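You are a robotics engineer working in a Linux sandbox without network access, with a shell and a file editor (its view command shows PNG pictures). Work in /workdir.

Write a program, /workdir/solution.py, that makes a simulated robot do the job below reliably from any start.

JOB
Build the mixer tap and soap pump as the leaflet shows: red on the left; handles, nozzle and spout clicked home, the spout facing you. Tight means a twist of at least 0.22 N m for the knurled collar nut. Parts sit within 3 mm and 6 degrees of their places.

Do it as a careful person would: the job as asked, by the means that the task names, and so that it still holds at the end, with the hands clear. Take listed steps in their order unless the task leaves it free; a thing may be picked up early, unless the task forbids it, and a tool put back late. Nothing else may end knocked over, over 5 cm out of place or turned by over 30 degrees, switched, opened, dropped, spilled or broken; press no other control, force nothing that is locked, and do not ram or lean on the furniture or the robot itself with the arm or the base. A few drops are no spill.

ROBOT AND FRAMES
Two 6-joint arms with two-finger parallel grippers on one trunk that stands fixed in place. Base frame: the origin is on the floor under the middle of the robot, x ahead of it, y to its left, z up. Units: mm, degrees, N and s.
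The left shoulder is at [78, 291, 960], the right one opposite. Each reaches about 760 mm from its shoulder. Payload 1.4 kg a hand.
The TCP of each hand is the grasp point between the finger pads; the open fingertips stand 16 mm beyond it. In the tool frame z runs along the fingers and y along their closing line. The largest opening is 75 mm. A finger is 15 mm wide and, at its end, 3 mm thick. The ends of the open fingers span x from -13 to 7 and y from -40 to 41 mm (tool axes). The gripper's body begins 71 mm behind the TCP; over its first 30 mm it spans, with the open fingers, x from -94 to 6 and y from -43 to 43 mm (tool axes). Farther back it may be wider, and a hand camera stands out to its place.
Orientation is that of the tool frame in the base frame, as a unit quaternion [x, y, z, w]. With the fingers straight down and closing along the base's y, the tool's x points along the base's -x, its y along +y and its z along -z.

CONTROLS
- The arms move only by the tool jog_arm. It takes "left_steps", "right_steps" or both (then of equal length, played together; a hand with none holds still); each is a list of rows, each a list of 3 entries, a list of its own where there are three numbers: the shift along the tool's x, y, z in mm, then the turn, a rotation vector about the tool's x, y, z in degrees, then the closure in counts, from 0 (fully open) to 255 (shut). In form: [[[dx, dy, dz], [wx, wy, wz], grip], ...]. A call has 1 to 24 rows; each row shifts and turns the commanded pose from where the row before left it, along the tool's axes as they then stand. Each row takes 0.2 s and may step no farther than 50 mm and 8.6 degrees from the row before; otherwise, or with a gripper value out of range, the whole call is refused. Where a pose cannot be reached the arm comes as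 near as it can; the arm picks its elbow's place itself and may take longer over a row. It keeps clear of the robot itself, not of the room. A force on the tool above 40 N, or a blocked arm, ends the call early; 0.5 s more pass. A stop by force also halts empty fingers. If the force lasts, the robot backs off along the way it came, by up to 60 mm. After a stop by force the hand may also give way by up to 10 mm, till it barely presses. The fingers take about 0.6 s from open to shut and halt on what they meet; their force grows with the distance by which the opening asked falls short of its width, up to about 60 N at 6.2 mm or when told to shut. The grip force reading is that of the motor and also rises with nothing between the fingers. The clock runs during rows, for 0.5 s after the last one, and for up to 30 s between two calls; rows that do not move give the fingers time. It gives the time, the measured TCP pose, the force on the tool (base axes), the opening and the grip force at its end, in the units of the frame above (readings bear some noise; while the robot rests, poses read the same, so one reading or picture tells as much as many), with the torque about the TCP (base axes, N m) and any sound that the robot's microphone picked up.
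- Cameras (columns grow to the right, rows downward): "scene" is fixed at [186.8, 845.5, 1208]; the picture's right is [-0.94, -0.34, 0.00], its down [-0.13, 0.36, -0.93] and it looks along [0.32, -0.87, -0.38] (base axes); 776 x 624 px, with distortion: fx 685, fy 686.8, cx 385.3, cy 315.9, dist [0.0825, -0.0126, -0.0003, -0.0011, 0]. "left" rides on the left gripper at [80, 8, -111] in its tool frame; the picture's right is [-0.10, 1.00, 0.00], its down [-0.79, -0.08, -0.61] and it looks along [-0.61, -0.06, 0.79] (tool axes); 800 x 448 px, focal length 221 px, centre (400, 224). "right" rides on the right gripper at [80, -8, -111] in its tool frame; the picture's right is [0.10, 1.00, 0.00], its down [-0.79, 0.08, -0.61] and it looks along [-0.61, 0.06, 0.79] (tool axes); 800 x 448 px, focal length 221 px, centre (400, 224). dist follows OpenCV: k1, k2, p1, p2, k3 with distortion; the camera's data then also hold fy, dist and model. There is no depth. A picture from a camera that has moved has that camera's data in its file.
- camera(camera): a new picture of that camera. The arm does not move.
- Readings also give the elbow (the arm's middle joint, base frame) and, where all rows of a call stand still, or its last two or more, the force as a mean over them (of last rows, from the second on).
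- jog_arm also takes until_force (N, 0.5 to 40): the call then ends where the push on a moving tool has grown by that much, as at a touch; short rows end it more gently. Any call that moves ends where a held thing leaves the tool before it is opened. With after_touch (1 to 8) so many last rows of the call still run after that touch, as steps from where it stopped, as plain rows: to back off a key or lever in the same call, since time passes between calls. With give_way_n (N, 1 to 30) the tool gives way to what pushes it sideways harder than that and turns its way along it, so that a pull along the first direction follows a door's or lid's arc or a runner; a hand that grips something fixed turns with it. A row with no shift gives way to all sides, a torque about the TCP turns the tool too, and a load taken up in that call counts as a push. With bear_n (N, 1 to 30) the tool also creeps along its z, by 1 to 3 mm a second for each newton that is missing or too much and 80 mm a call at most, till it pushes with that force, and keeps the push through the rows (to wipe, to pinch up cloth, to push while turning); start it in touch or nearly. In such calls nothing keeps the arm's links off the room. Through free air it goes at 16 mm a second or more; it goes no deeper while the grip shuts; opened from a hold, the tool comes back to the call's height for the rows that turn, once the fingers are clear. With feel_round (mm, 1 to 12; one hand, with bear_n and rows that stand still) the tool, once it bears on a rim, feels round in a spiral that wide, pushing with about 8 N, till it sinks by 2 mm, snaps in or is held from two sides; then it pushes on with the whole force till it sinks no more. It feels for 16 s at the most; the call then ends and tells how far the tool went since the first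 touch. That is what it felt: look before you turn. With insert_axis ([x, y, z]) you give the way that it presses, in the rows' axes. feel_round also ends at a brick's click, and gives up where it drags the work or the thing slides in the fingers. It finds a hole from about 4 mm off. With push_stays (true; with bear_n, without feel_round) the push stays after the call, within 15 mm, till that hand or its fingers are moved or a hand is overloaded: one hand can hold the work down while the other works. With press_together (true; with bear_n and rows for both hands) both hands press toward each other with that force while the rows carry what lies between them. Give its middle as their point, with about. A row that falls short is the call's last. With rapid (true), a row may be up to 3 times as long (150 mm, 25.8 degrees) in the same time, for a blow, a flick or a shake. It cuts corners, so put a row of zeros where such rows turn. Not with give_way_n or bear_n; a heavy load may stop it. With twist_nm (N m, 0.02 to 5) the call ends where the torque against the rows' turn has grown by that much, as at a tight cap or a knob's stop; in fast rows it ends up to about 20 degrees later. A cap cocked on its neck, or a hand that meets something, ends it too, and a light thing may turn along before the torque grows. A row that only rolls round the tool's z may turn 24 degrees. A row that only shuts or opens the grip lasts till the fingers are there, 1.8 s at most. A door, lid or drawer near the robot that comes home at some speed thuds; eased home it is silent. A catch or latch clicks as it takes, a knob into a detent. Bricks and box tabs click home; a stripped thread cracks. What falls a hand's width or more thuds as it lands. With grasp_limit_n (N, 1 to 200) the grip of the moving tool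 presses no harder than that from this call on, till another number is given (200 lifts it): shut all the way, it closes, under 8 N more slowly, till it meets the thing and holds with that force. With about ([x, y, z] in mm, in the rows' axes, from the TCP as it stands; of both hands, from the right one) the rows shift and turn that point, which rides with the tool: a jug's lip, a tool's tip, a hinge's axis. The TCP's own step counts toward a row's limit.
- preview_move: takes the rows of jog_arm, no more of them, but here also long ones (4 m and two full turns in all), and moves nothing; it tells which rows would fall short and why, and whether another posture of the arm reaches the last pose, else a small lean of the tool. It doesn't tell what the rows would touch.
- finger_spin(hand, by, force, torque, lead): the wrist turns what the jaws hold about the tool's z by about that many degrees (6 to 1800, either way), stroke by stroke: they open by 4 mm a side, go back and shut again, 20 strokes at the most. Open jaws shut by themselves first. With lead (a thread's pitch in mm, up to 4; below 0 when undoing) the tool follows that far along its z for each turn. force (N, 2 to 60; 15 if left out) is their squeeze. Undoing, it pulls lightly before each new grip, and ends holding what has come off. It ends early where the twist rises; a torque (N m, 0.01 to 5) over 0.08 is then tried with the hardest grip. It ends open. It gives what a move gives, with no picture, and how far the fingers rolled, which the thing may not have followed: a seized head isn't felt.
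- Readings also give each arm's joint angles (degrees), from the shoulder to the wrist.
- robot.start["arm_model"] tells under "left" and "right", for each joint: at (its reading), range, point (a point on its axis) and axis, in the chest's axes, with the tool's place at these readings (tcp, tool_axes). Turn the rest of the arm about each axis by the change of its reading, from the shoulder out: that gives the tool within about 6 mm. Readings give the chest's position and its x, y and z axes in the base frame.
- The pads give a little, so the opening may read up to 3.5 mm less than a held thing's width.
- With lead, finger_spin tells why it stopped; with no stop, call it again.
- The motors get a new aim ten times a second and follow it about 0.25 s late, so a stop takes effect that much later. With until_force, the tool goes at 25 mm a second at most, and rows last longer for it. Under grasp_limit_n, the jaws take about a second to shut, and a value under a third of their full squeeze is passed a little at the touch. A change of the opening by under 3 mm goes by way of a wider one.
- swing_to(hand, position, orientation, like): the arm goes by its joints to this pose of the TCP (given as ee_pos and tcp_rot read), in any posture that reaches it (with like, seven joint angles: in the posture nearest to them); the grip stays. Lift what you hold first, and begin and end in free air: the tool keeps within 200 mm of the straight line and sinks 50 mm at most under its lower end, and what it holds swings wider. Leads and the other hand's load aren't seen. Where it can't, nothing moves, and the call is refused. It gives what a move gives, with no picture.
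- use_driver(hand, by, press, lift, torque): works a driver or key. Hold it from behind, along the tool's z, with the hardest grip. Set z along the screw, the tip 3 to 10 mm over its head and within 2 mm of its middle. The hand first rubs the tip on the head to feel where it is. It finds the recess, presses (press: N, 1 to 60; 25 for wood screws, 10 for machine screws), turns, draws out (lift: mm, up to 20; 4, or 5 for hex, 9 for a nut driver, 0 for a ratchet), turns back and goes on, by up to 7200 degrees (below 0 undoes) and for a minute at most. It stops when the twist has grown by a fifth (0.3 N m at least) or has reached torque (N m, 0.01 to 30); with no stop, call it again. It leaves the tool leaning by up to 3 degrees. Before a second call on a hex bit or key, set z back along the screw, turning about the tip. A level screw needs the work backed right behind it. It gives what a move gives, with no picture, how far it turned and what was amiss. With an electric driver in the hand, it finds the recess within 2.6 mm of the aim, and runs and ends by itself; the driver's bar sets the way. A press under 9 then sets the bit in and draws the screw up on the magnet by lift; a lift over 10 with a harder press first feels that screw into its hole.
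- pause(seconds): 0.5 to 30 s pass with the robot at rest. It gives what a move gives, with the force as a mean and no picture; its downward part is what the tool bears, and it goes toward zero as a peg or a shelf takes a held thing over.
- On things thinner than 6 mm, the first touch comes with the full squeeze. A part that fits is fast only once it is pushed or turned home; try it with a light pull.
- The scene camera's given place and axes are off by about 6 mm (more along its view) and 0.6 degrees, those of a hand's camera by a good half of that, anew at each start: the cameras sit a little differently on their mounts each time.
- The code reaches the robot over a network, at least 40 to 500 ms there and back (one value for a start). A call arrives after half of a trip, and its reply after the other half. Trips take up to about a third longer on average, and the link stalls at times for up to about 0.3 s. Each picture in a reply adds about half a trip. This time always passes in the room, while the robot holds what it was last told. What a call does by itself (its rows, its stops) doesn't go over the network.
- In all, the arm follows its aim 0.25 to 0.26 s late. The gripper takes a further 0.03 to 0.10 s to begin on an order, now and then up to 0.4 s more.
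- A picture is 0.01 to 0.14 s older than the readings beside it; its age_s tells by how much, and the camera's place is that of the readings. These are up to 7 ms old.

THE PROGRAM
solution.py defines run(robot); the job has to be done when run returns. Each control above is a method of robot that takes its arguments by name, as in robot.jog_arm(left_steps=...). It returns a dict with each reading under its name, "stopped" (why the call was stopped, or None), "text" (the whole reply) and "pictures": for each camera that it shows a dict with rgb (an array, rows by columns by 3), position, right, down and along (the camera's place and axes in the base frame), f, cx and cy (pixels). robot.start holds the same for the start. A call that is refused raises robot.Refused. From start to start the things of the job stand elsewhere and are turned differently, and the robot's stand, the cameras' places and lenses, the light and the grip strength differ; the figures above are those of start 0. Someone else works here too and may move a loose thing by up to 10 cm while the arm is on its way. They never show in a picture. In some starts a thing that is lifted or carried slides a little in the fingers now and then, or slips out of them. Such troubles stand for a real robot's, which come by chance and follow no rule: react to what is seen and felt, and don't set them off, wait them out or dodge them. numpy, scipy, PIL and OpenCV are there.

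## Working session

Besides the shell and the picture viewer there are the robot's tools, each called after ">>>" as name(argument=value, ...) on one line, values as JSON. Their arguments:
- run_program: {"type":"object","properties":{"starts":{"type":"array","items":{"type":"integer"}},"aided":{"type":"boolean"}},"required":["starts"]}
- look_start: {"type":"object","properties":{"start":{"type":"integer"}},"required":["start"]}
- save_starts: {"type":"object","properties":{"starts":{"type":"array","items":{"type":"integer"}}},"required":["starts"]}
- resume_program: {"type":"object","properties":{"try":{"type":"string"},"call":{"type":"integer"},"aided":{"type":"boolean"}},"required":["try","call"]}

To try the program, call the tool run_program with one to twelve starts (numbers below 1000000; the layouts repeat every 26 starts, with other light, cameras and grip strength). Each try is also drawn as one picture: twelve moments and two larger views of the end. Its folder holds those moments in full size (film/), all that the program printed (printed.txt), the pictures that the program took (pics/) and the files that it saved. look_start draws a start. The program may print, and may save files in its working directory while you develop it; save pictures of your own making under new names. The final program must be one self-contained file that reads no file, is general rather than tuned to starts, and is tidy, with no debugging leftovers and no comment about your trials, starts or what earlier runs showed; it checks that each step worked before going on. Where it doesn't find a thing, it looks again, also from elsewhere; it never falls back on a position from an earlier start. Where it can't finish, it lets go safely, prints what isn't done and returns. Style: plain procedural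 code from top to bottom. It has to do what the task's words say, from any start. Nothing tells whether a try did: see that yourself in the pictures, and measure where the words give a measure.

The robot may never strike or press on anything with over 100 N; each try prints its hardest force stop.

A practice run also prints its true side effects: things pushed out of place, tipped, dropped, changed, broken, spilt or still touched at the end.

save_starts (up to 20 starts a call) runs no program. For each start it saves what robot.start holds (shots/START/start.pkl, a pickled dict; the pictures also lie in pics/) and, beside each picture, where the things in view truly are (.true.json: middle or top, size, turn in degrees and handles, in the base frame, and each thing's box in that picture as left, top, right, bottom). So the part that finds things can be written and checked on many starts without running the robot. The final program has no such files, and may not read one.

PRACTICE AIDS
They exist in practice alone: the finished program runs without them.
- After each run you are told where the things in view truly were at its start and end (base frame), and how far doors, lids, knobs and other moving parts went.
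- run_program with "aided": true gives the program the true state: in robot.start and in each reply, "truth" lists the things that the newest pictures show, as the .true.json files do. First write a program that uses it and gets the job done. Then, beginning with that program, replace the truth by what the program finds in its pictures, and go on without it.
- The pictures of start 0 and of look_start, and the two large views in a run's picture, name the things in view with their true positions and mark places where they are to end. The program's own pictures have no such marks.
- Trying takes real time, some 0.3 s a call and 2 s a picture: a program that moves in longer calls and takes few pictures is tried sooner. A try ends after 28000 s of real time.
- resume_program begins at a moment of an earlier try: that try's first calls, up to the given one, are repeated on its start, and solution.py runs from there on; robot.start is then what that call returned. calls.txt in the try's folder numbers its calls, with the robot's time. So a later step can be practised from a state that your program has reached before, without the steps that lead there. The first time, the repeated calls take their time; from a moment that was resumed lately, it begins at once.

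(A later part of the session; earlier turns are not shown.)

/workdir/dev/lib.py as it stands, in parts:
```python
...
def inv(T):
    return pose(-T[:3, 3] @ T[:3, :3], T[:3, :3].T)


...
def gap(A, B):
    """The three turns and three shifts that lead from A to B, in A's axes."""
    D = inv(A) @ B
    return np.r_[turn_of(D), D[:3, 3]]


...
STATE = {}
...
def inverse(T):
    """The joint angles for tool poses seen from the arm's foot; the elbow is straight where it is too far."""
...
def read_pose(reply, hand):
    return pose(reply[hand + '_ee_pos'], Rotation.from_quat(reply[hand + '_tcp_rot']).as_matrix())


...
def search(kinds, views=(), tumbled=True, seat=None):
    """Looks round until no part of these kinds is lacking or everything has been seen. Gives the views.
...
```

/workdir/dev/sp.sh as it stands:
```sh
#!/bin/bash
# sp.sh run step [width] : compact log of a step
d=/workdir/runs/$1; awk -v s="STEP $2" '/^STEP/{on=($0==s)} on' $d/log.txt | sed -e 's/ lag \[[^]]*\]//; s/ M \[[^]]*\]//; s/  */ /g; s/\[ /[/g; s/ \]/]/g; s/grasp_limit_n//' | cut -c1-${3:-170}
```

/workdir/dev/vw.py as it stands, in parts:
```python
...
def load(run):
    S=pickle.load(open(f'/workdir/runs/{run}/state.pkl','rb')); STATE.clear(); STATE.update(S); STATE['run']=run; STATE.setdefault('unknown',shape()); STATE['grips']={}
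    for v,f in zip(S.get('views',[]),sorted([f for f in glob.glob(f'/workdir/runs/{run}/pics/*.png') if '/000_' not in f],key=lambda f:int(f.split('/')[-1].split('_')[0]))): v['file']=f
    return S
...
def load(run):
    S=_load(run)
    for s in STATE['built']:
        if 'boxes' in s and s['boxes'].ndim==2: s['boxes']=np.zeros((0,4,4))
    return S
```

```bash
cd /workdir/dev; ./sp.sh 028_start67 spout 190 | grep -v "   tap\|hunch" | head -75;  ./sp.sh 028_start67 spout 190 | grep "PLAN\|FOUND\|MISHAP\|DRAG" | head -70
```

```text
STEP spout
PLAN spout right False [-27.4 -289.84 -59.] -> [-27.4 -289.84 -59.] hold 0 tilt 40 headings [-40, 60] lean 2
 travel [-281.88 391.14 188.54] (29, array([8., 44.]), np.float64(8.0), np.float64(189.0))
 928 l 1823.6 [-282.2 392.7 188.7] h16 t15.3 F [-1.3, 0.3, -0.4] w 75.0 0.1 hardest press of base, trunk or arm so far: 40 N | stops so far: 1
 travel [-23.44 -293.14 170.34] (10, array([44., 17.]), np.float64(17.0), np.float64(170.0))
 929 r 1826.9 [-22.5 -290.4 171.1] h-39 t28.2 F [0.9, 0.0, 0.9] w 0.1 43.6 hardest press of base, trunk or arm so far: 40 N | stops so far: 1
 930 r 1828.3 [-23.3 -291.1 169.2] h-40 t27.9 F [0.9, 0.2, 0.35] w 43.2 0.1 hardest press of base, trunk or arm so far: 40 N | stops so far: 1
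 locate spout [-0. 2.43 -4.03] 0.67
 travel [-55.99 -267.98 94.75] (7, array([27., 30.]), np.float64(25.0), np.float64(178.0))
 932 r 1830.9 [-54.9 -266.9 95.4] h-39 t37.6 F [-0.1, -0.5, 0.3] w 43.2 0.1 hardest press of base, trunk or arm so far: 40 N | stops so far: 1
 933 r 1833.2 [-41.7 -277.2 74.4] h-39 t37.9 F [-0.15, 0.16, 0.36] w 43.2 0.2 hardest press of base, trunk or arm so far: 40 N | stops so far: 1
 locate spout [0. -2.17 2.56] 0.65
 935 r 1835.7 [-25.1 -292.7 43.8] h-40 t38.3 F [-0.65, 0.01, 0.22] w 43.2 0.1 hardest press of base, trunk or arm so far: 40 N | stops so far: 1
 936 r 1838.5 [-25.7 -292.6 42.7] h-40 t38.2 F [-0.25, 0.24, 1.08] w 17.9 6.3 {'': 7} hardest press of base, trunk or arm so far: 40 N | stops so far: 1
 937 r 1839.6 [-25.5 -293.8 43.1] h-40 t38.1 F [0.59, 0.36, 1.23] w 17.4 21.1 {'': 25} hardest press of base, trunk or arm so far: 40 N | stops so far: 1
 938 r 1840.7 [-25.6 -293.9 43.2] h-40 t38.2 F [0.98, 0.35, 0.45] w 17.1 57.1 {'': 200} hardest press of base, trunk or arm so far: 40 N | stops so far: 1
 939 r 1844.8 [-26. -293.1 43.5] h59 t38.3 F [-0.45, 0.25, -0.11] w 17.2 56.6 hardest press of base, trunk or arm so far: 40 N | stops so far: 1
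 940 r 1846.2 [-23.4 -294.5 43.9] h60 t38.5 F [0.02, 0.25, 0.14] w 31.2 0.0 hardest press of base, trunk or arm so far: 40 N | stops so far: 1
 941 r 1848.3 [-33.8 -315.2 70.6] h60 t38.2 F [0.15, 0.25, -0.41] w 31.2 0.1 hardest press of base, trunk or arm so far: 40 N | stops so far: 1
PLAN spout right True [-24.13 -293.85 -60.59] -> [0. 0. 30.] hold 0 tilt 65 headings [-50, 70] lean 0
 travel [-61.95 -242.9 140.51] (23, array([14., 27.]), np.float64(14.0), np.float64(151.0))
 942 r 1854.3 [-59.8 -241.1 141.2] h-50 t55.3 F [1.3, 0.0, -0.3] w 31.2 0.0 hardest press of base, trunk or arm so far: 40 N | stops so far: 1
 943 r 1855.5 [-59.7 -241.6 141.3] h-50 t55.4 F [0.09, 0.13, -0.49] w 44.3 0.0 hardest press of base, trunk or arm so far: 40 N | stops so far: 1
 locate spout [0. -0.67 0.78] 0.52
 travel [-63.98 -239.96 66.14] (5, array([24., 23.]), np.float64(23.0), np.float64(141.0))
 945 r 1857.7 [-63.5 -238. 66.7] h-50 t65.2 F [-0.1, -0.5, 0.5] w 44.3 0.0 hardest press of base, trunk or arm so far: 40 N | stops so far: 1
 946 r 1860.0 [-46.7 -257.5 57.7] h-50 t65.7 F [0.05, 0.16, 0.31] w 44.3 0.0 hardest press of base, trunk or arm so far: 40 N | stops so far: 1
 locate spout [-0. 1.24 -3.7] 0.44
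 948 r 1862.6 [-28.3 -284.9 39.7] h-50 t65.7 F [-0.77, -0.17, 0.8] w 44.3 0.0 hardest press of base, trunk or arm so far: 40 N | stops so far: 1
 949 r 1865.4 [-29.1 -285.4 38.1] h-50 t65.7 F [-0.45, 0.13, 0.12] w 17.8 9.7 {'': 7} hardest press of base, trunk or arm so far: 40 N | stops so far: 1
 950 r 1867.0 [-29.1 -285.2 38.1] h-50 t65.4 F [-0.64, -0.41, -0.04] w 17.7 21.5 {'': 25} hardest press of base, trunk or arm so far: 40 N | stops so far: 1
 951 r 1868.1 [-29.1 -285.7 38.] h-50 t65.6 F [-0.9, 1.2, 1.76] w 17.1 56.7 {'': 200} hardest press of base, trunk or arm so far: 40 N | stops so far: 1
 952 r 1870.2 [-31.5 -285.5 94.5] h-49 t64.8 F [0.3, -0.2, -1.8] w 17.1 57.2 hardest press of base, trunk or arm so far: 40 N | stops so far: 1
 953 r 1871.0 [-32. -284.9 100.9] h-49 t64.8 F [0.5, 0.0, -2.8] w 17.1 57.3 hardest press of base, trunk or arm so far: 40 N | stops so far: 1
 travel [-2.63 -7.24 195.16] (18, array([19., 24.]), np.float64(19.0), np.float64(195.0))
 954 r 1875.8 [2.4 -10. 196.4] h69 t64.4 F [-1.9, -0.1, -1.6] w 17.1 57.0 hardest press of base, trunk or arm so far: 40 N | stops so far: 1
 watch 0.78 [-274.3 28.79 178.91] 36
 travel [-168.31 112.19 173.66] (18, array([44., 44.]), np.float64(44.0), np.float64(189.0))
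 955 l 1879.4 [-171.4 113.5 174.3] h42 t49.7 F [-0.6, 0.6, -0.6] w 0.2 40.7 hardest press of base, trunk or arm so far: 40 N | stops so far: 1
 956 l 1880.5 [-171.4 113.5 174.3] h42 t49.7 F [-0.15, 0.76, -0.29] w 0.2 40.4 hardest press of base, trunk or arm so far: 40 N | stops so far: 1
 957 r 1882.5 [1.2 -9.4 186.7] h69 t64.4 F [0.59, -0.04, -1.1] w 17.1 56.6 hardest press of base, trunk or arm so far: 40 N | stops so far: 1
 tap right [0.43 -0.25 -0.06 1.59 -1.66 1.93] 0.44
 tap left [0.02 -0.39 -0.24 1.61 -1.31 0.76] 0.39
 held [-0.45 -0.31 0.11 -2.19 -0.08 1.] [0.41 0.51] at [5.51 -3.76 85.99] [-1.24 1.17]
 miss [1.16 1.25 -0.97 -5.51 3.76 6.69]
 960 r 1888.5 [-1.7 -8.9 179.7] h70 t65.0 F [0.0, 0.46, -1.24] w 17.1 57.2 hardest press of base, trunk or arm so far: 40 N | stops so far: 1
 tap right [0.53 -0.47 0.28 1.73 -1.9 2.06] 0.41
 tap left [0.07 -0.38 -0.15 1.21 -0.86 0.85] 0.41
 held [0.3 -0.13 0.19 -0.08 -0.35 -0.11] [0.39 0.54] at [0.17 -1.1 78.71] [0.48 -0.2]
 miss [-0.09 -0.37 -0.37 -0.19 1.18 -0.53]
 963 r 1896.3 [-3. -7.8 180.6] h71 t65.2 F [0.29, 0.6, -1.34] w 17.1 57.6 hardest press of base, trunk or arm so far: 40 N | stops so far: 1
 tap right [0.6 -0.43 0.27 1.21 -1.32 1.72] 0.4
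 tap left [0.07 -0.47 -0.25 1.81 -1.21 1.05] 0.39
 held [0.47 0.22 0.1 0.89 -0.33 -0.37] [0.4 0.5] at [-0.86 0.44 79.74] [0.66 0.]
 miss [-0.03 -0.32 0.23 0.72 -0.01 0.66]
 966 r 1901.2 [-2.4 -7.8 180.3] h70 t65.3 F [-0.98, 0.19, -1.98] w 17.1 57.4 hardest press of base, trunk or arm so far: 40 N | stops so far: 1
 tap right [0.52 -0.42 0.19 1.65 -1.56 1.77] 0.42
 tap left [0.14 -0.31 -0.12 0.89 -0.52 0.51] 0.39
 held [0.03 -0.32 -0.23 -0.6 0.06 0.16] [0.4 0.55] at [0.79 0.26 79.43] [-0.33 -0.39]
 miss [-0.19 0.28 0.03 -0.89 -0.28 0.05]
 969 r 1906.0 [-3.4 -8. 179.8] h70 t64.9 F [-1.0, -0.32, -2.04] w 17.1 57.0 hardest press of base, trunk or arm so far: 40 N | stops so far: 1
 tap right [0.53 -0.53 0.31 1.56 -1.81 1.96] 0.38
 tap left [0.18 -0.46 -0.15 1.61 -0.55 1.2] 0.4
 held [0.28 -0.45 -3.27 -0.06 -0.6 -0.07] [0.45 0.47] at [-0.94 0.07 78.92] [0.34 -0.48]
 miss [-0.47 -0.35 -3.43 0.94 -0.07 -0.38]
 972 r 1910.8 [-2.9 -7.6 180.9] h73 t64.8 F [-0.01, 0.17, -1.16] w 17.1 57.2 hardest press of base, trunk or arm so far: 40 N | stops so far: 1
 tap right [0.65 -0.4 0.2 1.38 -1.26 1.94] 0.41
 tap left [0.01 -0.36 -0.21 1.27 -1.4 0.33] 0.4
 held [-0.13 0.67 -8.83 0.46 -0.94 -0.08] [0.49 0.5] at [-0.14 -0.8 80.25] [0.08 0.67]
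 miss [0.67 -0.03 -9.65 0.14 0.8 0.95]
 975 r 1915.9 [-0.9 -7.9 180.4] h79 t65.0 F [0.29, -0.01, -1.78] w 17.1 56.9 hardest press of base, trunk or arm so far: 40 N | stops so far: 1
 tap right [0.54 -0.63 0.06 1.52 -0.67 1.01] 0.43
 tap left [0.09 -0.65 -0.23 2.45 -1.2 1.49] 0.4
 held [0.09 0.35 -0.16 1.49 -0.06 -0.53] [0.55 0.49] at [1.33 -0.52 79.6] [-0.02 0.67]
 miss [0.45 0.14 -3.3 -1.29 1.14 0.62]
PLAN spout right False [-27.4 -289.84 -59.] -> [-27.4 -289.84 -59.] hold 0 tilt 40 headings [-40, 60] lean 2
PLAN spout right True [-24.13 -293.85 -60.59] -> [0. 0. 30.] hold 0 tilt 65 headings [-50, 70] lean 0
MISHAP the spout sits askew in the fingers 984
FOUND spout [-103.22 -141.21 -52.64] tilt 90 yaw -178 tint 0.00
PLAN spout left False [-103.22 -141.21 -52.64] -> [-14. 250. -52.64] hold 0 tilt -60 headings [-88, 0] lean 90
FOUND spout [-16.67 250.31 -52.63] tilt 90 yaw -91 tint 0.00
PLAN spout left False [-16.67 250.31 -52.63] -> [-14. 250. -52.64] hold 0 tilt -60 headings [-1, 0] lean 90
FOUND spout [-14.72 249.92 -52.63] tilt 90 yaw -91 tint 0.00
PLAN spout left False [-14.72 249.92 -52.63] -> [-14. 250. -52.64] hold 0 tilt -60 headings [-1, 0] lean 90
FOUND spout [-16.16 249.32 -52.63] tilt 90 yaw -90 tint 0.00
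PLAN spout left False [-16.16 249.32 -52.63] -> [-14. 250. -52.64] hold 0 tilt -60 headings [0, 0] lean 90
FOUND spout [-16.41 249.92 -52.63] tilt 90 yaw -91 tint 0.00
PLAN spout left False [-16.41 249.92 -52.63] -> [-14. 250. -52.64] hold 0 tilt -60 headings [-1, 0] lean 90
FOUND spout [-16.4 250.09 -52.63] tilt 90 yaw -91 tint 0.00
PLAN spout left False [-16.4 250.09 -52.63] -> [-14. 250. -52.64] hold 0 tilt -60 headings [-1, 0] lean 90
FOUND spout [-11.66 248.84 -52.63] tilt 90 yaw -91 tint 0.00
PLAN spout left False [-11.66 248.84 -52.63] -> [-14. 250. -52.64] hold 0 tilt -60 headings [-1, 0] lean 90
FOUND spout [-14.89 251.28 -52.63] tilt 90 yaw -89 tint 0.00
PLAN spout left False [-14.89 251.28 -52.63] -> [-14. 250. -52.64] hold 0 tilt -60 headings [1, 0] lean 90
FOUND spout [-12.14 250.46 -52.64] tilt 90 yaw -89 tint 0.00
PLAN spout left False [-12.14 250.46 -52.64] -> [-14. 250. -52.64] hold 0 tilt -60 headings [1, 0] lean 90
FOUND spout [-12.18 248.84 -52.63] tilt 90 yaw -90 tint 0.00
PLAN spout left False [-12.18 248.84 -52.63] -> [-14. 250. -52.64] hold 0 tilt -60 headings [0, 0] lean 90
FOUND spout [-13.73 249.27 -52.63] tilt 90 yaw -90 tint 0.00
PLAN spout left False [-13.73 249.27 -52.63] -> [-14. 250. -52.64] hold 0 tilt -60 headings [0, 0] lean 90
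FOUND spout [-12.98 248.68 -52.63] tilt 90 yaw -90 tint 0.00
PLAN spout left False [-12.98 248.68 -52.63] -> [-14. 250. -52.64] hold 0 tilt -60 headings [0, 0] lean 90
FOUND spout [-12.91 248.24 -52.63] tilt 90 yaw -91 tint 0.00
PLAN spout left False [-12.91 248.24 -52.63] -> [-14. 250. -52.64] hold 0 tilt -60 headings [-1, 0] lean 90
FOUND spout [-12.82 249.02 -52.63] tilt 90 yaw -91 tint 0.00
PLAN spout left False [-12.82 249.02 -52.63] -> [-14. 250. -52.64] hold 0 tilt -60 headings [-1, 0] lean 90
FOUND spout [-15.77 250.36 -52.63] tilt 90 yaw -91 tint 0.00
PLAN spout left False [-15.77 250.36 -52.63] -> [-14. 250. -52.64] hold 0 tilt -60 headings [-1, 0] lean 90
FOUND spout [-14.84 250.78 -52.64] tilt 90 yaw -90 tint 0.00
PLAN spout left False [-14.84 250.78 -52.64] -> [-14. 250. -52.64] hold 0 tilt -60 headings [0, 0] lean 90
FOUND spout [-14.24 248.84 -52.63] tilt 90 yaw -90 tint 0.00
PLAN spout left False [-14.24 248.84 -52.63] -> [-14. 250. -52.64] hold 0 tilt -60 headings [0, 0] lean 90
FOUND spout [-19.52 248.44 -52.63] tilt 90 yaw -90 tint 0.00
PLAN spout left False [-19.52 248.44 -52.63] -> [-14. 250. -52.64] hold 0 tilt -60 headings [0, 0] lean 90
FOUND spout [-13.62 249.44 -52.63] tilt 90 yaw -91 tint 0.00
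PLAN spout left False [-13.62 249.44 -52.63] -> [-14. 250. -52.64] hold 0 tilt -60 headings [-1, 0] lean 90
FOUND spout [-13.6 249.61 -52.63] tilt 90 yaw -91 tint 0.00
PLAN spout left False [-13.6 249.61 -52.63] -> [-14. 250. -52.64] hold 0 tilt -60 headings [-1, 0] lean 90
FOUND spout [-14.62 249.39 -52.64] tilt 90 yaw -90 tint 0.00
PLAN spout left False [-14.62 249.39 -52.64] -> [-14. 250. -52.64] hold 0 tilt -60 headings [0, 0] lean 90
FOUND spout [-14.82 249.43 -52.64] tilt 90 yaw -90 tint 0.00
PLAN spout left False [-14.82 249.43 -52.64] -> [-14. 250. -52.64] hold 0 tilt -60 headings [0, 0] lean 90
```

```bash
cd /workdir/dev; ./sp.sh 028_start62 spout 190 | grep -v "   tap\|hunch" | head -45;  ./sp.sh 028_start62 spout 190 | grep "PLAN\|FOUND\|MISHAP\|DRAG" | head -16; for s in 54 56 58 65 68 70; do ./sp.sh 028_start$s spout 190 | grep "PLAN\|held" | head -4; done
```

```text
STEP spout
PLAN spout right False [-27.64 -290.21 -59.01] -> [-27.64 -290.21 -59.01] hold 0 tilt 40 headings [-40, 60] lean 2
 travel [-293.79 344.03 213.46] (24, array([44., 44.]), np.float64(44.0), np.float64(213.0))
 916 l 1754.5 [-292. 346.4 216.5] h20 t15.1 F [-1.4, 0.7, -0.7] w 0.4 34.9 
 travel [-23.71 -293.53 170.33] (13, array([20., 39.]), np.float64(20.0), np.float64(184.0))
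 917 r 1757.2 [-24.9 -294.7 170.9] h-40 t28.0 F [-1.9, -0.6, -0.7] w 43.6 0.1 
 918 r 1758.3 [-24.8 -294.6 171.3] h-40 t28.0 F [0.01, 0.33, -0.47] w 43.6 0.1 
 locate spout [0. 1.34 -4.77] 0.6
 travel [-57.16 -268.91 94.72] (7, array([27., 30.]), np.float64(25.0), np.float64(178.0))
 920 r 1760.8 [-57.4 -270.1 93.3] h-40 t37.9 F [2.5, 1.0, 0.4] w 43.6 0.0 
 921 r 1763.1 [-44.2 -281.7 73.7] h-40 t38.2 F [0.17, -0.13, 0.53] w 43.6 0.0 
 locate spout [-0. 0.78 -0.95] 0.65
 923 r 1765.3 [-29.7 -293.6 46.2] h-40 t38.2 F [-1.35, -0.05, 0.19] w 43.6 0.1 
 924 r 1768.7 [-28.7 -293.2 46.2] h-40 t38.2 F [0.56, 0.42, 0.23] w 17.5 5.9 {'': 7} 
 925 r 1769.8 [-28.6 -293.1 46.2] h-40 t38.0 F [0.81, 0.36, 1.33] w 17.7 23.5 {'': 25} 
 926 r 1770.9 [-28.9 -293.6 46.3] h-40 t38.2 F [1.12, 0.92, 0.76] w 17.4 49.7 {'': 200} 
 927 r 1775.0 [-30.8 -297.9 46.] h60 t37.4 F [-0.67, 0.62, -0.33] w 17.4 50.4 
 928 r 1776.4 [-30. -298.8 46.3] h60 t37.4 F [-1.16, 0.33, 0.08] w 31.5 0.1 
 929 r 1778.5 [-40.6 -320.5 74.9] h60 t37.5 F [1.26, -0.03, -0.21] w 31.5 0.1 
PLAN spout right True [-26.73 -294.83 -58.27] -> [0. 0. 30.] hold 0 tilt 65 headings [-50, 70] lean 0
 travel [-64.33 -243.74 142.83] (23, array([14., 27.]), np.float64(14.0), np.float64(154.0))
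 930 r 1784.4 [-64.6 -246.8 141.7] h-50 t55.7 F [0.7, 0.5, -0.3] w 31.5 0.0 
 931 r 1785.6 [-64. -246.6 142.6] h-50 t55.9 F [-0.73, -0.58, -0.29] w 43.4 0.1 
 locate spout [-0. 2.63 -1.91] 0.55
 travel [-63.68 -242.78 68.84] (6, array([28., 26.]), np.float64(26.0), np.float64(143.0))
 933 r 1787.9 [-63.1 -244.5 70.6] h-50 t65.6 F [-0.3, -1.5, 0.5] w 43.4 0.0 
 934 r 1790.2 [-48.3 -265.1 59.6] h-50 t66.1 F [-0.43, 0.21, 0.49] w 43.4 0.2 
 locate spout [-0. 0.06 -3.28] 0.41
 936 r 1792.4 [-28.9 -287.6 41.4] h-50 t65.8 F [-1.03, 0.23, 0.58] w 43.4 0.0 
 937 r 1796.0 [-29.2 -288. 40.4] h-50 t65.6 F [-0.55, -0.12, 0.05] w 17.9 5.7 {'': 7} 
 938 r 1797.1 [-29.2 -287.9 40.5] h-50 t65.6 F [0.37, -0.14, 0.05] w 17.7 23.6 {'': 25} 
 939 r 1798.2 [-29.3 -288.4 40.7] h-50 t65.6 F [1.1, 0.35, 0.02] w 17.7 49.7 {'': 200} 
 940 r 1800.3 [-31.6 -286.8 97.5] h-50 t64.5 F [0.4, -0.7, -2.0] w 17.7 49.7 
 941 r 1801.1 [-31.7 -287.5 103.6] h-50 t64.5 F [0.7, -0.2, -2.9] w 17.7 49.7 
 travel [-2.79 -7.54 195.18] (18, array([22., 24.]), np.float64(19.0), np.float64(195.0))
 942 r 1805.3 [-68.6 -55.3 133.6] h45 t55.5 F [1.8, 0.9, 0.7] w 0.0 39.0 stopped in row 16 (right hand): the held thing left the tool; the commanded pose is now the measured one stopped in r
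MISHAP the right arm was stopped on its way 942
 943 r 1806.6 [-69.2 -55.4 132.8] h45 t55.4 F [0.83, 0.39, -0.04] w 0.0 38.7 
 944 r 1808.1 [-69.3 -55.4 132.9] h45 t55.4 F [0.25, -0.06, -0.39] w 13.9 0.1 
 945 r 1810.1 [-90.2 -78.5 154.3] h45 t55.4 F [1.52, 0.76, 0.34] w 13.9 0.0 
LOOK ['spout'] [-90. -45. -53.]
 travel [-178.37 -99.83 68.43] (8, array([-20., 44.]), np.float64(-20.0), np.float64(155.0))
 946 r 1812.9 [-180.8 -98.3 68.1] h34 t44.9 F [0.6, 0.0, -0.9] w 13.9 0.1 
 947 r 1814.4 [-180.9 -98.2 67.9] h34 t44.8 F [0.08, 0.08, 0.09] w 75.2 0.1 
 berth spout 0.0 -0.1736577696648951
PLAN spout right False [-27.64 -290.21 -59.01] -> [-27.64 -290.21 -59.01] hold 0 tilt 40 headings [-40, 60] lean 2
PLAN spout right True [-26.73 -294.83 -58.27] -> [0. 0. 30.] hold 0 tilt 65 headings [-50, 70] lean 0
MISHAP the right arm was stopped on its way 942
FOUND spout [-196.69 -164.55 -52.63] tilt 90 yaw 137 tint 0.00
PLAN spout right False [-196.69 -164.55 -52.63] -> [-237. 151.5 -52.64] hold 0 tilt 125 headings [47, 30] lean 90
FOUND spout [-228.1 153.71 -52.62] tilt 90 yaw 121 tint 0.00
PLAN spout left False [-228.1 153.71 -52.62] -> [-208. 250. -52.64] hold 0 tilt 120 headings [31, 0] lean 90
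FOUND spout [-205.89 249.07 -52.63] tilt 90 yaw 89 tint 0.00
PLAN spout left False [-205.89 249.07 -52.63] -> [-208. 250. -52.64] hold 0 tilt 120 headings [-1, 0] lean 90
FOUND spout [-207.89 246.28 -52.63] tilt 90 yaw 91 tint 0.00
PLAN spout left False [-207.89 246.28 -52.63] -> [-208. 250. -52.64] hold 0 tilt 120 headings [1, 0] lean 90
MISHAP the spout slipped out of the fingers 1034
FOUND spout [-216.55 244.76 -52.64] tilt 90 yaw 90 tint 0.00
PLAN spout left False [-216.55 244.76 -52.64] -> [-208. 250. -52.64] hold 0 tilt 120 headings [0, 0] lean 90
FOUND spout [-206.31 249.64 -52.64] tilt 90 yaw 90 tint 0.00
PLAN spout left False [-206.31 249.64 -52.64] -> [-208. 250. -52.64] hold 0 tilt 120 headings [0, 0] lean 90
PLAN spout right False [-29.88 -291.03 -59.01] -> [-29.88 -291.03 -59.01] hold 0 tilt 40 headings [-40, 60] lean 2
PLAN spout right True [-30.63 -289.21 -59.43] -> [0. 0. 30.] hold 0 tilt 65 headings [-40, 80] lean 0
 held [0.75 1.35 3.18 3.08 -1.15 -3.31] [0.47 0.46] at [3.31 -6.01 81.63] [0.36 2.26]
 held [0.13 -0.22 -5.15 -0.8 -0.36 0.25] [0.59 0.5] at [0.7 1.72 80.2] [-0.06 -0.62]
PLAN spout right False [-28.23 -286.86 -59.01] -> [-28.23 -286.86 -59.01] hold 0 tilt 40 headings [-44, 56] lean 2
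PLAN spout right True [-32.88 -296.13 -58.28] -> [0. 0. 30.] hold 0 tilt 65 headings [-54, 70] lean 0
 held [-0.58 -7.67 -8.94 6.82 -1.33 2.] [0.58 0.3] at [20.15 13.09 81.69] [-4.43 -5.78]
 held [0.12 3.24 7.09 6.59 -0.21 -2.01] [0.66 0.58] at [1.66 -3.72 80.95] [0.26 3.83]
PLAN spout right False [-27.25 -289.78 -59.01] -> [-27.25 -289.78 -59.01] hold 0 tilt 40 headings [-40, 60] lean 2
PLAN spout right True [-24.62 -294.36 -58.53] -> [0. 0. 30.] hold 0 tilt 65 headings [-40, 80] lean 0
 held [0.33 -0.48 -3.41 -1.72 -0.74 -2.1] [0.54 0.47] at [4.96 -3.8 85.91] [-1.2 0.31]
 held [0.23 0.54 0.57 2.57 0.03 -0.74] [0.56 0.51] at [0.96 -0.79 78.47] [0.06 0.46]
PLAN spout right False [-27.28 -290.46 -59.01] -> [-27.28 -290.46 -59.01] hold 0 tilt 40 headings [-40, 60] lean 2
PLAN spout right True [-24.68 -294.29 -60.79] -> [0. 0. 30.] hold 0 tilt 65 headings [-41, 80] lean 0
 held [0.17 0.91 -9.9 -5.81 -1.17 -0.39] [0.54 0.4] at [4.11 -12.78 92.06] [-1.09 1.6]
 held [0.31 -0.95 0.09 0.1 -0.31 -0.37] [0.53 0.51] at [0.68 -0.37 78.92] [0.27 -0.49]
PLAN spout right False [-27.76 -289.78 -59.01] -> [-27.76 -289.78 -59.01] hold 0 tilt 40 headings [-40, 60] lean 2
PLAN spout right True [-22.57 -296.24 -60.24] -> [0. 0. 30.] hold 0 tilt 65 headings [-50, 70] lean 0
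 held [-0.12 0.48 -11.4 -0.98 -1.23 1.32] [0.55 0.59] at [-1.8 -5.6 80.82] [0.59 1.23]
 held [-0.06 0.16 0.39 0.85 0.1 -0.34] [0.6 0.6] at [2.27 -0. 79.95] [-0.25 0.12]
PLAN spout right False [-27.23 -290.36 -59.01] -> [-27.23 -290.36 -59.01] hold 0 tilt 40 headings [-40, 60] lean 2
PLAN spout right True [-23.98 -294.98 -60.43] -> [0. 0. 30.] hold 0 tilt 60 headings [-40, 80] lean 0
 held [-0.13 1.42 -15.73 -2.73 -2.17 -0.17] [0.58 0.46] at [3.84 -10.23 86.99] [-0.67 2.56]
 held [0.3 0.39 -0.09 -1.1 -0.22 1.09] [0.55 0.5] at [-0.36 -2.25 78.39] [-0.19 0.84]
```

```bash
cd /workdir/dev; cat tr.py; for s in 34 43 26 27; do echo == $s; ./sp.sh 027_start$s spout 120 | grep "PLAN\|held" | head -3; python3 - <<E
import pickle,numpy as np,re
S=pickle.load(open('/workdir/runs/027_start$s/state.pkl','rb'))
t=open('/workdir/runs/027_start$s/log.txt').read().split('STEP spout\n')[-1]
c0=int(re.search(r'\n  (\d+) ',t).group(1))
last=None
for r in S['log']:
    if c0<=r['call']<c0+36:
        for x in r.get('truth',[]):
            if 'swivel' in x['name']:
                T=r['true']; print(r['call'],r['hand'][0],'h%.0f'%(np.degrees(np.arctan2(T[1,1],T[0,1]))-90),'w',r['right_gripper_width'],np.array(x['centre'])-[540,15,795],'yaw',x['yaw']-90,'tilt',x.get('tilt'))
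E
done 2>&1 | cut -c1-130
```

```text
import pickle,sys,numpy as np
np.set_printoptions(linewidth=200,precision=1,suppress=True)
S=pickle.load(open(f'/workdir/runs/{sys.argv[1]}/state.pkl','rb')); name=sys.argv[2]; a,b=map(int,sys.argv[3:5]); last={}
O=np.array([540,15,795.])
if int(sys.argv[1].split('start')[1])%26 in (11,12): O[1]-=100
for l in S['log']:
    if a<=l['call']<=b:
        for t in l.get('truth',[]):
            if name in t['name'] and 'centre' in t:
                v=np.r_[np.array(t['centre'])-O,t.get('yaw',0) or 0,t.get('tilt',0) or 0]
                if t['name'] not in last or np.abs(v-last[t['name']]).max()>0.9: print(l['call'],t['name'],v); last[t['name']]=v
== 34
PLAN spout right False [-27.68 -289.93 -59.01] -> [-27.68 -289.93 -59.01] hold 0 tilt 40 headings [-40, 60] lean 2
PLAN spout right True [-25.85 -292.91 -59.43] -> [0. 0. 32.] hold 0 tilt 65 headings [-41, 80] lean 0
 held [0.13 -0.11 -6.43 -2.88 -0.98 -0.4] [0.53 0.52] at [3.59 -5.53 88.15] [-1.34 0.9]
817 l h21 w 74.8 [  19. -328.   47.] yaw -40.0 tilt 2
818 r h-39 w 44.2 [  19. -328.   47.] yaw -40.0 tilt 2
819 r h-40 w 44.2 [  19. -328.   47.] yaw -40.0 tilt 2
821 r h-40 w 44.2 [  19. -328.   47.] yaw -40.0 tilt 2
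822 r h-40 w 44.2 [  19. -328.   47.] yaw -40.0 tilt 2
824 r h-40 w 44.2 [  19. -328.   47.] yaw -40.0 tilt 2
825 r h-40 w 17.9 [  19. -328.   47.] yaw -41.0 tilt 2
826 r h-40 w 17.7 [  19. -328.   47.] yaw -41.0 tilt 2
827 r h-40 w 17.2 [  19. -328.   47.] yaw -41.0 tilt 2
828 r h59 w 17.2 [   5. -242.   48.] yaw 58.0 tilt 2
829 r h60 w 31.3 [   5. -242.   47.] yaw 58.0 tilt 2
830 r h60 w 31.3 [   5. -242.   47.] yaw 58.0 tilt 2
831 r h-40 w 31.3 [   5. -242.   47.] yaw 58.0 tilt 2
832 r h-40 w 44.1 [   5. -242.   47.] yaw 58.0 tilt 2
834 r h-40 w 44.1 [   5. -242.   47.] yaw 58.0 tilt 2
835 r h-40 w 44.1 [   5. -242.   47.] yaw 58.0 tilt 2
837 r h-41 w 44.1 [   8. -244.   47.] yaw 55.0 tilt 2
838 r h-41 w 17.9 [   9. -244.   47.] yaw 54.0 tilt 2
839 r h-41 w 17.4 [   9. -244.   47.] yaw 54.0 tilt 2
840 r h-41 w 17.7 [   9. -244.   47.] yaw 54.0 tilt 2
841 r h-41 w 17.7 [   6. -244.  102.] yaw 55.0 tilt 3
842 r h-40 w 17.7 [   5. -244.  107.] yaw 55.0 tilt 3
843 r h79 w 17.7 [-52.   2. 208.] yaw -186.0 tilt 1
844 l h39 w 17.7 [-51.   1. 208.] yaw -186.0 tilt 1
845 l h39 w 17.7 [-51.   1. 208.] yaw -186.0 tilt 1
846 r h79 w 17.7 [-51.   2. 198.] yaw -186.0 tilt 1
849 r h86 w 17.7 [-52.  -2. 190.] yaw -179.0 tilt 0
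852 r h86 w 17.7 [-52.  -1. 189.] yaw -179.0 tilt 1
== 43
PLAN spout right False [-26.9 -290.08 -59.02] -> [-26.9 -290.08 -59.02] hold 0 tilt 40 headings [-40, 60] lean 2
PLAN spout right True [-25.92 -293.64 -59.74] -> [0. 0. 32.] hold 0 tilt 65 headings [-40, 80] lean 0
 held [-0.06 -0.24 -7.38 -5.04 -1.13 -0.35] [0.59 0.53] at [4.71 -6.59 87.2] [-1.09 0.87]
800 l h20 w 75.1 [  19. -328.   47.] yaw -40.0 tilt 2
801 r h-40 w 44.1 [  19. -328.   47.] yaw -40.0 tilt 2
802 r h-40 w 44.1 [  19. -328.   47.] yaw -40.0 tilt 2
804 r h-40 w 44.1 [  19. -328.   47.] yaw -40.0 tilt 2
805 r h-40 w 44.1 [  19. -328.   47.] yaw -40.0 tilt 2
807 r h-40 w 44.1 [  19. -328.   47.] yaw -40.0 tilt 2
808 r h-40 w 17.9 [  19. -328.   47.] yaw -41.0 tilt 2
809 r h-40 w 17.7 [  19. -328.   47.] yaw -41.0 tilt 2
810 r h-40 w 17.1 [  19. -328.   47.] yaw -41.0 tilt 3
811 r h60 w 17.1 [   8. -244.   48.] yaw 54.0 tilt 2
812 r h60 w 31.3 [   9. -244.   47.] yaw 54.0 tilt 2
813 r h59 w 31.3 [   9. -244.   47.] yaw 54.0 tilt 2
814 r h-40 w 31.3 [   9. -244.   47.] yaw 54.0 tilt 2
815 r h-40 w 44.2 [   9. -244.   47.] yaw 54.0 tilt 2
817 r h-40 w 44.2 [   9. -244.   47.] yaw 54.0 tilt 2
818 r h-40 w 44.2 [   9. -244.   47.] yaw 54.0 tilt 2
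820 r h-40 w 44.2 [   9. -244.   47.] yaw 54.0 tilt 2
821 r h-40 w 18.0 [   9. -244.   47.] yaw 54.0 tilt 2
822 r h-40 w 17.9 [   9. -244.   47.] yaw 54.0 tilt 2
823 r h-40 w 17.3 [   9. -244.   47.] yaw 54.0 tilt 2
824 r h-39 w 17.3 [   6. -244.  102.] yaw 54.0 tilt 3
825 r h-39 w 17.3 [   6. -245.  108.] yaw 54.0 tilt 3
826 r h79 w 17.3 [-50.   3. 208.] yaw -188.0 tilt 1
827 l h39 w 17.3 [-50.   3. 208.] yaw -188.0 tilt 1
828 l h39 w 17.3 [-50.   3. 207.] yaw -188.0 tilt 1
829 r h79 w 17.3 [-50.   1. 197.] yaw -188.0 tilt 1
832 r h87 w 17.3 [-52.  -2. 191.] yaw -180.0 tilt 1
835 r h87 w 17.3 [-55.   0. 188.] yaw -180.0 tilt 1
== 26
PLAN spout right False [-27.23 -290.32 -59.02] -> [-27.23 -290.32 -59.02] hold 0 tilt 40 headings [-40, 60] lean 2
PLAN spout right True [-23.63 -294.67 -60.49] -> [0. 0. 32.] hold 0 tilt 65 headings [-50, 70] lean 0
 held [0.21 -0.93 -15.1 -2.24 -1.88 1.69] [0.55 0.55] at [1.89 -4.53 85.21] [0.31 0.23]
789 l h20 w 74.9 [  19. -328.   47.] yaw -40.0 tilt 2
790 r h-40 w 44.0 [  19. -328.   47.] yaw -40.0 tilt 2
791 r h-40 w 44.0 [  19. -328.   47.] yaw -40.0 tilt 2
793 r h-40 w 44.0 [  19. -328.   47.] yaw -40.0 tilt 2
794 r h-40 w 44.0 [  19. -328.   47.] yaw -40.0 tilt 2
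796 r h-40 w 43.7 [  19. -328.   47.] yaw -41.0 tilt 3
797 r h-40 w 17.8 [  18. -330.   46.] yaw -43.0 tilt 3
798 r h-40 w 17.3 [  18. -330.   46.] yaw -43.0 tilt 3
799 r h-40 w 17.2 [  18. -330.   46.] yaw -43.0 tilt 3
800 r h60 w 17.3 [  11. -246.   47.] yaw 51.0 tilt 2
801 r h60 w 17.3 [  11. -246.   47.] yaw 51.0 tilt 2
802 r h60 w 31.2 [  12. -246.   47.] yaw 51.0 tilt 2
803 r h60 w 31.2 [  12. -246.   47.] yaw 51.0 tilt 2
804 r h-50 w 31.2 [  12. -246.   47.] yaw 51.0 tilt 2
805 r h-50 w 44.3 [  12. -246.   47.] yaw 51.0 tilt 2
807 r h-51 w 44.3 [  12. -246.   47.] yaw 51.0 tilt 2
808 r h-50 w 44.3 [  12. -246.   47.] yaw 51.0 tilt 2
810 r h-50 w 44.3 [  14. -247.   47.] yaw 49.0 tilt 2
811 r h-50 w 44.3 [  14. -247.   47.] yaw 48.0 tilt 3
812 r h-50 w 17.8 [  13. -248.   47.] yaw 47.0 tilt 2
813 r h-50 w 17.3 [  13. -248.   47.] yaw 47.0 tilt 2
814 r h-50 w 17.3 [  13. -248.   48.] yaw 47.0 tilt 2
815 r h-50 w 17.3 [   9. -249.  104.] yaw 48.0 tilt 3
816 r h69 w 17.3 [-52.  10. 207.] yaw -194.0 tilt 1
817 l h30 w 17.3 [-51.  10. 207.] yaw -194.0 tilt 1
818 l h30 w 17.3 [-51.  10. 207.] yaw -194.0 tilt 1
819 r h69 w 17.3 [-50.  10. 196.] yaw -194.0 tilt 1
822 r h86 w 17.3 [-52.  -1. 191.] yaw -177.0 tilt 1
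== 27
PLAN spout right False [-27.49 -290.12 -59.01] -> [-27.49 -290.12 -59.01] hold 0 tilt 40 headings [-40, 60] lean 2
PLAN spout right True [-25.4 -292.91 -60.05] -> [0. 0. 32.] hold 0 tilt 60 headings [-40, 80] lean 0
 held [0.19 0.56 -14.61 -1.45 -2.87 -1.07] [0.56 0.43] at [4.03 -8.79 85.66] [-0.67 2.14]
708 l h18 w 75.0 [  19. -328.   47.] yaw -40.0 tilt 2
709 r h-40 w 43.9 [  19. -328.   47.] yaw -40.0 tilt 2
710 r h-40 w 43.9 [  19. -328.   47.] yaw -40.0 tilt 2
712 r h-40 w 43.9 [  19. -328.   47.] yaw -40.0 tilt 2
713 r h-40 w 43.9 [  19. -328.   47.] yaw -40.0 tilt 2
715 r h-40 w 43.9 [  19. -328.   47.] yaw -40.0 tilt 2
716 r h-40 w 17.9 [  19. -327.   47.] yaw -40.0 tilt 2
717 r h-40 w 17.8 [  19. -328.   47.] yaw -40.0 tilt 2
718 r h-40 w 17.4 [  19. -328.   47.] yaw -40.0 tilt 2
719 r h60 w 17.4 [   5. -242.   48.] yaw 59.0 tilt 1
720 r h59 w 31.4 [   5. -242.   47.] yaw 59.0 tilt 2
721 r h60 w 31.4 [   5. -242.   47.] yaw 59.0 tilt 2
722 r h-40 w 31.4 [   5. -242.   47.] yaw 59.0 tilt 2
723 r h-40 w 43.1 [   5. -242.   47.] yaw 59.0 tilt 2
725 r h-40 w 43.1 [   5. -242.   47.] yaw 59.0 tilt 2
726 r h-40 w 43.1 [   5. -242.   47.] yaw 59.0 tilt 2
728 r h-40 w 43.0 [  17. -249.   46.] yaw 45.0 tilt 3
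729 r h-40 w 17.8 [  16. -251.   47.] yaw 45.0 tilt 2
730 r h-40 w 17.8 [  16. -251.   47.] yaw 45.0 tilt 2
731 r h-40 w 17.4 [  16. -251.   47.] yaw 45.0 tilt 2
732 r h-40 w 17.4 [  10. -252.  101.] yaw 45.0 tilt 4
733 r h-40 w 17.4 [  10. -252.  108.] yaw 45.0 tilt 4
734 r h79 w 17.4 [-48.  11. 206.] yaw -196.0 tilt 2
735 l h39 w 17.4 [-48.  10. 206.] yaw -196.0 tilt 2
736 l h39 w 17.4 [-48.  10. 206.] yaw -196.0 tilt 2
737 r h79 w 17.4 [-48.  11. 195.] yaw -196.0 tilt 2
740 r h-264 w 17.4 [-55.  -1. 189.] yaw -179.0 tilt 1
743 r h-264 w 17.4 [-52.  -2. 188.] yaw -180.0 tilt 0
```

```bash
cd /workdir/dev; sed -n 60,154p src/a_geometry.py; cat res.sh
```

```text
def nudge(six):
    """The pose of three turns and three shifts."""
    return pose(six[..., 3:6], turn(six[..., :3]))


def gap(A, B):
    """The three turns and three shifts that lead from A to B, in A's axes."""
    D = inv(A) @ B
    return np.r_[turn_of(D), D[:3, 3]]


def shifted(T, by):
    return pose(by) @ T


def swung(T, point, angle):
    """T turned about the upright line through a point."""
    return pose(point, turn(Z * angle)) @ pose(-np.asarray(point, float)) @ T


def aim(heading, tilt):
    """Tool axes with a level closing line and the fingers tilted from straight down toward a heading."""
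    return spin(Z, heading) @ spin(-Y, tilt) @ DOWN


def heading_of(v):
    return np.degrees(np.arctan2(v[..., 1], v[..., 0]))


def wrap(angle, period=360):
    return (angle + period / 2) % period - period / 2


def grid(*axes):
    return np.stack(np.meshgrid(*axes, indexing='ij'), -1).reshape(-1, len(axes)).astype(float)


# ---------------------------------------------------------------- the arms' geometry

SIDE = {'left': 1, 'right': -1}
OTHER = {'left': 'right', 'right': 'left'}
UPPER_ARM, FOREARM, WRIST, TOOL = 264.0, np.array([245.0, 0, 60]), 74.0, np.array([44.0, 0, 166.3])
STATE = {}


def forward(joints):
    """The tool's pose, seen from the arm's foot, for yaw, three pitches, side bend and roll."""
    A = turn(Z * joints[0])
    place = A @ [20, 0, 0]
    for pitch, link in ((joints[1], Z * UPPER_ARM), (joints[2] - 90, FOREARM), (joints[3] - 90, -Z * WRIST)):
        A = A @ turn(Y * pitch)
        place = place + A @ link
    A = A @ turn(X * joints[4]) @ turn(Z * joints[5])
    return pose(place - A @ TOOL, A @ DOWN)


def inverse(T):
    """The joint angles for tool poses seen from the arm's foot; the elbow is straight where it is too far."""
    wrist = T[..., :3, 3] + T[..., :3, :3] @ (TOOL * [-1, 0, -1])
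    yaw = heading_of(wrist)
    A = spin(-Z, yaw) @ T[..., :3, :3] @ DOWN
    pitch, roll = np.arctan2(A[..., 0, 2], A[..., 2, 2]), np.arctan2(A[..., 1, 0], A[..., 1, 1])
    bend = -np.arcsin(np.clip(A[..., 1, 2], -1, 1))
    x = np.hypot(wrist[..., 0], wrist[..., 1]) + WRIST * np.sin(pitch) - 20
    z = wrist[..., 2] + WRIST * np.cos(pitch)
    a, b = UPPER_ARM, np.linalg.norm(FOREARM)
    elbow = np.arccos(np.clip((x * x + z * z - a * a - b * b) / (2 * a * b), -1, 1))
    shoulder = np.arctan2(x, z) - np.arctan2(b * np.sin(elbow), a + b * np.cos(elbow))
    elbow = elbow + np.arctan2(FOREARM[2], FOREARM[0])
    return np.degrees(np.stack([np.radians(yaw), shoulder, elbow, pitch - shoulder - elbow + np.pi, bend, roll], -1))


def true_pose(hand, joints, errors=None):
    """Where the tool really is in the tap's frame at these joint readings."""
    arm = STATE[hand]
    errors = arm['errors'] if errors is None else errors
    return arm['foot'] @ nudge(errors[6:12]) @ forward(joints + errors[:6]) @ nudge(errors[12:])


def joints_for(hand, T):
    arm = STATE[hand]
    errors = arm['errors']
    return inverse(inv(arm['foot'] @ nudge(errors[6:12])) @ T @ inv(nudge(errors[12:]))) - errors[:6]


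def reachable(hand, T, elbow=30):
    q = joints_for(hand, T)
    bent = q[..., 2] - max(0, -STATE[hand]['errors'][2]) > elbow
    return bent & (q[..., 2] < 155) & np.all(np.abs(q[..., 3:]) < [85, 80, 113], -1)


def outward(hand, place):
    """The heading from the arm's foot to a place."""
    return heading_of(np.asarray(place)[..., :2] - STATE[hand]['foot'][:2, 3])
#!/bin/bash
# res.sh RUN MARK : builds a solution.py that goes on from that mark
cd /workdir/dev; sh mk.sh; sed -i "s|^RESUME = ''|RESUME = '/workdir/runs/$1/mark_$2.pkl'|" /workdir/solution.py; grep "MARK $2 " /workdir/runs/$1/log.txt | cut -d' ' -f1-3
```

```bash
cd /workdir/dev; python3 - <<'E'
import pickle,numpy as np
np.set_printoptions(precision=1,suppress=True,linewidth=200)
import lib
from lib import *
for run,calls in (('028_start63',range(812,838)),('028_start61',range(750,766))):
    S=pickle.load(open(f'/workdir/runs/{run}/state.pkl','rb')); STATE.update(S)
    if run.endswith('63'):
        st=pickle.load(open('/workdir/shots/0/start.pkl','rb'))
        print([ (j['range']) for j in st['arm_model']['right']['joints']] if 'joints' in st['arm_model']['right'] else st['arm_model']['right'])
    for r in S['log']:
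        if r['call'] in calls and r['hand']=='right':
            print(r['call'],r['right_joint angles'],'cmd',inverse(inv(STATE['right']['stand'])@r['command']),'lag',gap(r['command'],read_pose(r,'right')))
E
```

```text
{'at': [41.24, 11.62, 0.0, 83.53, 84.82, 89.76, 41.02], 'range': [[-148.0, 173.0], [-88.0, 118.0], [0.0, 0.0], [2.0, 175.0], [-88.0, 88.0], [2.0, 178.0], [-118.0, 118.0]], 'point': [[60.0, -300.0, -40.9], [75.0, -286.8, 0.0], [75.0, -286.8, 0.0], [115.0, -251.7, 258.6], [302.6, -87.3, 296.3], [332.3, -61.3, 222.4], [302.5, -87.2, 187.0]], 'axis': [[0.0, 0.0, 1.0], [-0.6592, 0.7519, 0.0], [0.0, 0.0, 0.0], [-0.6592, 0.7519, 0.0], [-0.6592, 0.7519, 0.0], [-0.7519, -0.6592, -0.0004], [-0.0024, 0.0034, -1.0]], 'slides': [False, False, False, False, False, False, False], 'tcp': [258.2, -86.9, 56.1], 'tool_axes': [[-1.0, -0.0039, 0.0024], [-0.0039, 1.0, 0.0034], [-0.0024, 0.0034, -1.0]]}
812 [11.6, 30.6, 0.0, 73.8, 37.3, 38.7, -52.5] cmd [11.76 31.37 74.1  37.23 52.76 52.14] lag [ 1.63  0.74 -1.14 -3.2  -4.84 -5.86]
815 [11.7, 31.2, 0.0, 75.2, 35.7, 38.8, -53.1] cmd [11.76 31.49 76.19 35.01 52.75 52.13] lag [ 1.21  1.05 -1.4  -2.77 -5.1  -4.09]
818 [10.7, 51.0, 0.0, 42.0, 73.6, 31.2, -80.6] cmd [10.79 51.43 42.38 74.4  60.49 80.41] lag [ 1.25  1.52 -1.52 -0.12 -5.34 -5.22]
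821 [11.0, 55.8, 0.0, 31.9, 76.3, 30.8, -83.9] cmd [11.06 56.47 31.69 82.29 60.58 83.12] lag [  3.51   0.97  -6.46  -3.5  -21.26  -4.36]
824 [11.1, 53.6, 0.0, 36.8, 78.0, 31.4, -82.5] cmd [11.13 53.62 37.75 81.93 60.41 82.35] lag [  2.68   1.44  -4.48  -1.15 -16.88  -4.23]
827 [11.1, 53.5, 0.0, 36.8, 78.0, 31.4, -82.5] cmd [11.13 53.62 37.75 81.93 60.41 82.35] lag [  2.68   1.44  -4.48  -1.1  -16.87  -4.32]
829 [11.0, 54.7, 0.0, 32.2, 76.6, 31.4, -82.6] cmd [11.12 55.07 32.68 85.56 60.41 82.37] lag [  5.32   1.15  -8.7   -4.53 -32.54  -5.96]
830 [39.8, 51.7, 0.0, 77.9, 69.1, 97.5, -53.5] cmd [ 36.83  58.1   69.01  65.01 -13.35  55.14] lag [ -7.8   -0.75  -2.29   1.65  58.88 -15.59]
831 [39.8, 53.0, 0.0, 79.8, 65.7, 97.4, -53.5] cmd [ 36.85  60.32  69.6   62.2  -13.35  55.12] lag [ -7.72  -0.83  -2.28   3.74  60.71 -17.37]
832 [39.8, 53.1, 0.0, 80.2, 65.2, 97.4, -53.5] cmd [ 36.85  60.73  69.66  61.73 -13.35  55.12] lag [ -7.72  -0.83  -2.28   4.32  61.46 -17.89]
833 [39.8, 53.5, 0.0, 80.5, 64.5, 97.4, -53.5] cmd [ 36.85  61.14  69.71  61.26 -13.35  55.11] lag [ -7.62  -0.74  -2.42   4.    61.82 -17.55]
834 [39.9, 53.9, 0.0, 81.0, 63.6, 97.4, -53.5] cmd [ 36.86  61.87  69.76  60.48 -13.34  55.11] lag [ -7.7   -0.82  -2.44   4.5   62.96 -18.5 ]
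835 [39.9, 54.5, 0.0, 80.9, 63.2, 97.4, -53.5] cmd [ 36.86  62.21  69.78  60.14 -13.34  55.11] lag [ -7.7   -0.82  -2.44   4.    62.81 -17.84]
836 [40.0, 54.3, 0.0, 81.3, 63.4, 97.5, -53.4] cmd [ 36.86  62.21  69.78  60.14 -13.34  55.11] lag [ -8.02  -0.34  -2.56   5.78  65.32 -17.58]
837 [39.5, 50.2, 0.0, 76.7, 72.1, 97.5, -53.7] cmd [ 36.82  56.65  68.33  67.13 -13.36  55.15] lag [ -8.2   -0.51  -2.43   4.43  58.82 -17.01]
750 [22.1, 37.8, 0.0, 73.9, 17.6, 49.7, -26.2] cmd [22.09 38.14 74.11 17.08 41.81 25.65] lag [ 1.47  0.66 -0.54 -0.56 -3.83 -2.88]
753 [19.9, 54.1, 0.0, 41.8, 49.7, 32.9, -48.3] cmd [19.9  54.82 40.96 51.18 58.92 48.32] lag [ 1.68  0.75 -1.1  -0.07 -5.67 -2.6 ]
756 [20.1, 55.7, 0.0, 37.7, 52.7, 33.1, -48.0] cmd [20.17 56.52 36.88 53.77 58.58 47.8 ] lag [ 1.6   0.79 -1.08 -0.86 -4.43 -3.33]
759 [19.9, 60.6, 0.0, 27.0, 60.8, 32.3, -51.5] cmd [20.05 61.62 26.71 61.59 59.52 51.3 ] lag [ 1.89  0.82 -1.56 -4.8  -5.04 -6.02]
762 [19.9, 60.6, 0.0, 27.3, 60.8, 32.3, -51.5] cmd [20.05 61.62 26.71 61.59 59.52 51.3 ] lag [ 1.71  0.95 -1.25 -2.58 -4.71 -5.25]
764 [20.0, 62.7, 0.0, 22.1, 65.1, 32.3, -51.2] cmd [20.03 65.75 16.15 68.04 59.53 51.33] lag [ 1.16  1.4   0.16  4.38 -1.83 -1.77]
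765 [20.0, 61.9, 0.0, 21.3, 65.4, 32.3, -51.2] cmd [20.02 65.33 15.5  69.14 59.53 51.35] lag [ 1.69  1.06 -1.13 -2.18 -3.77 -3.93]
```

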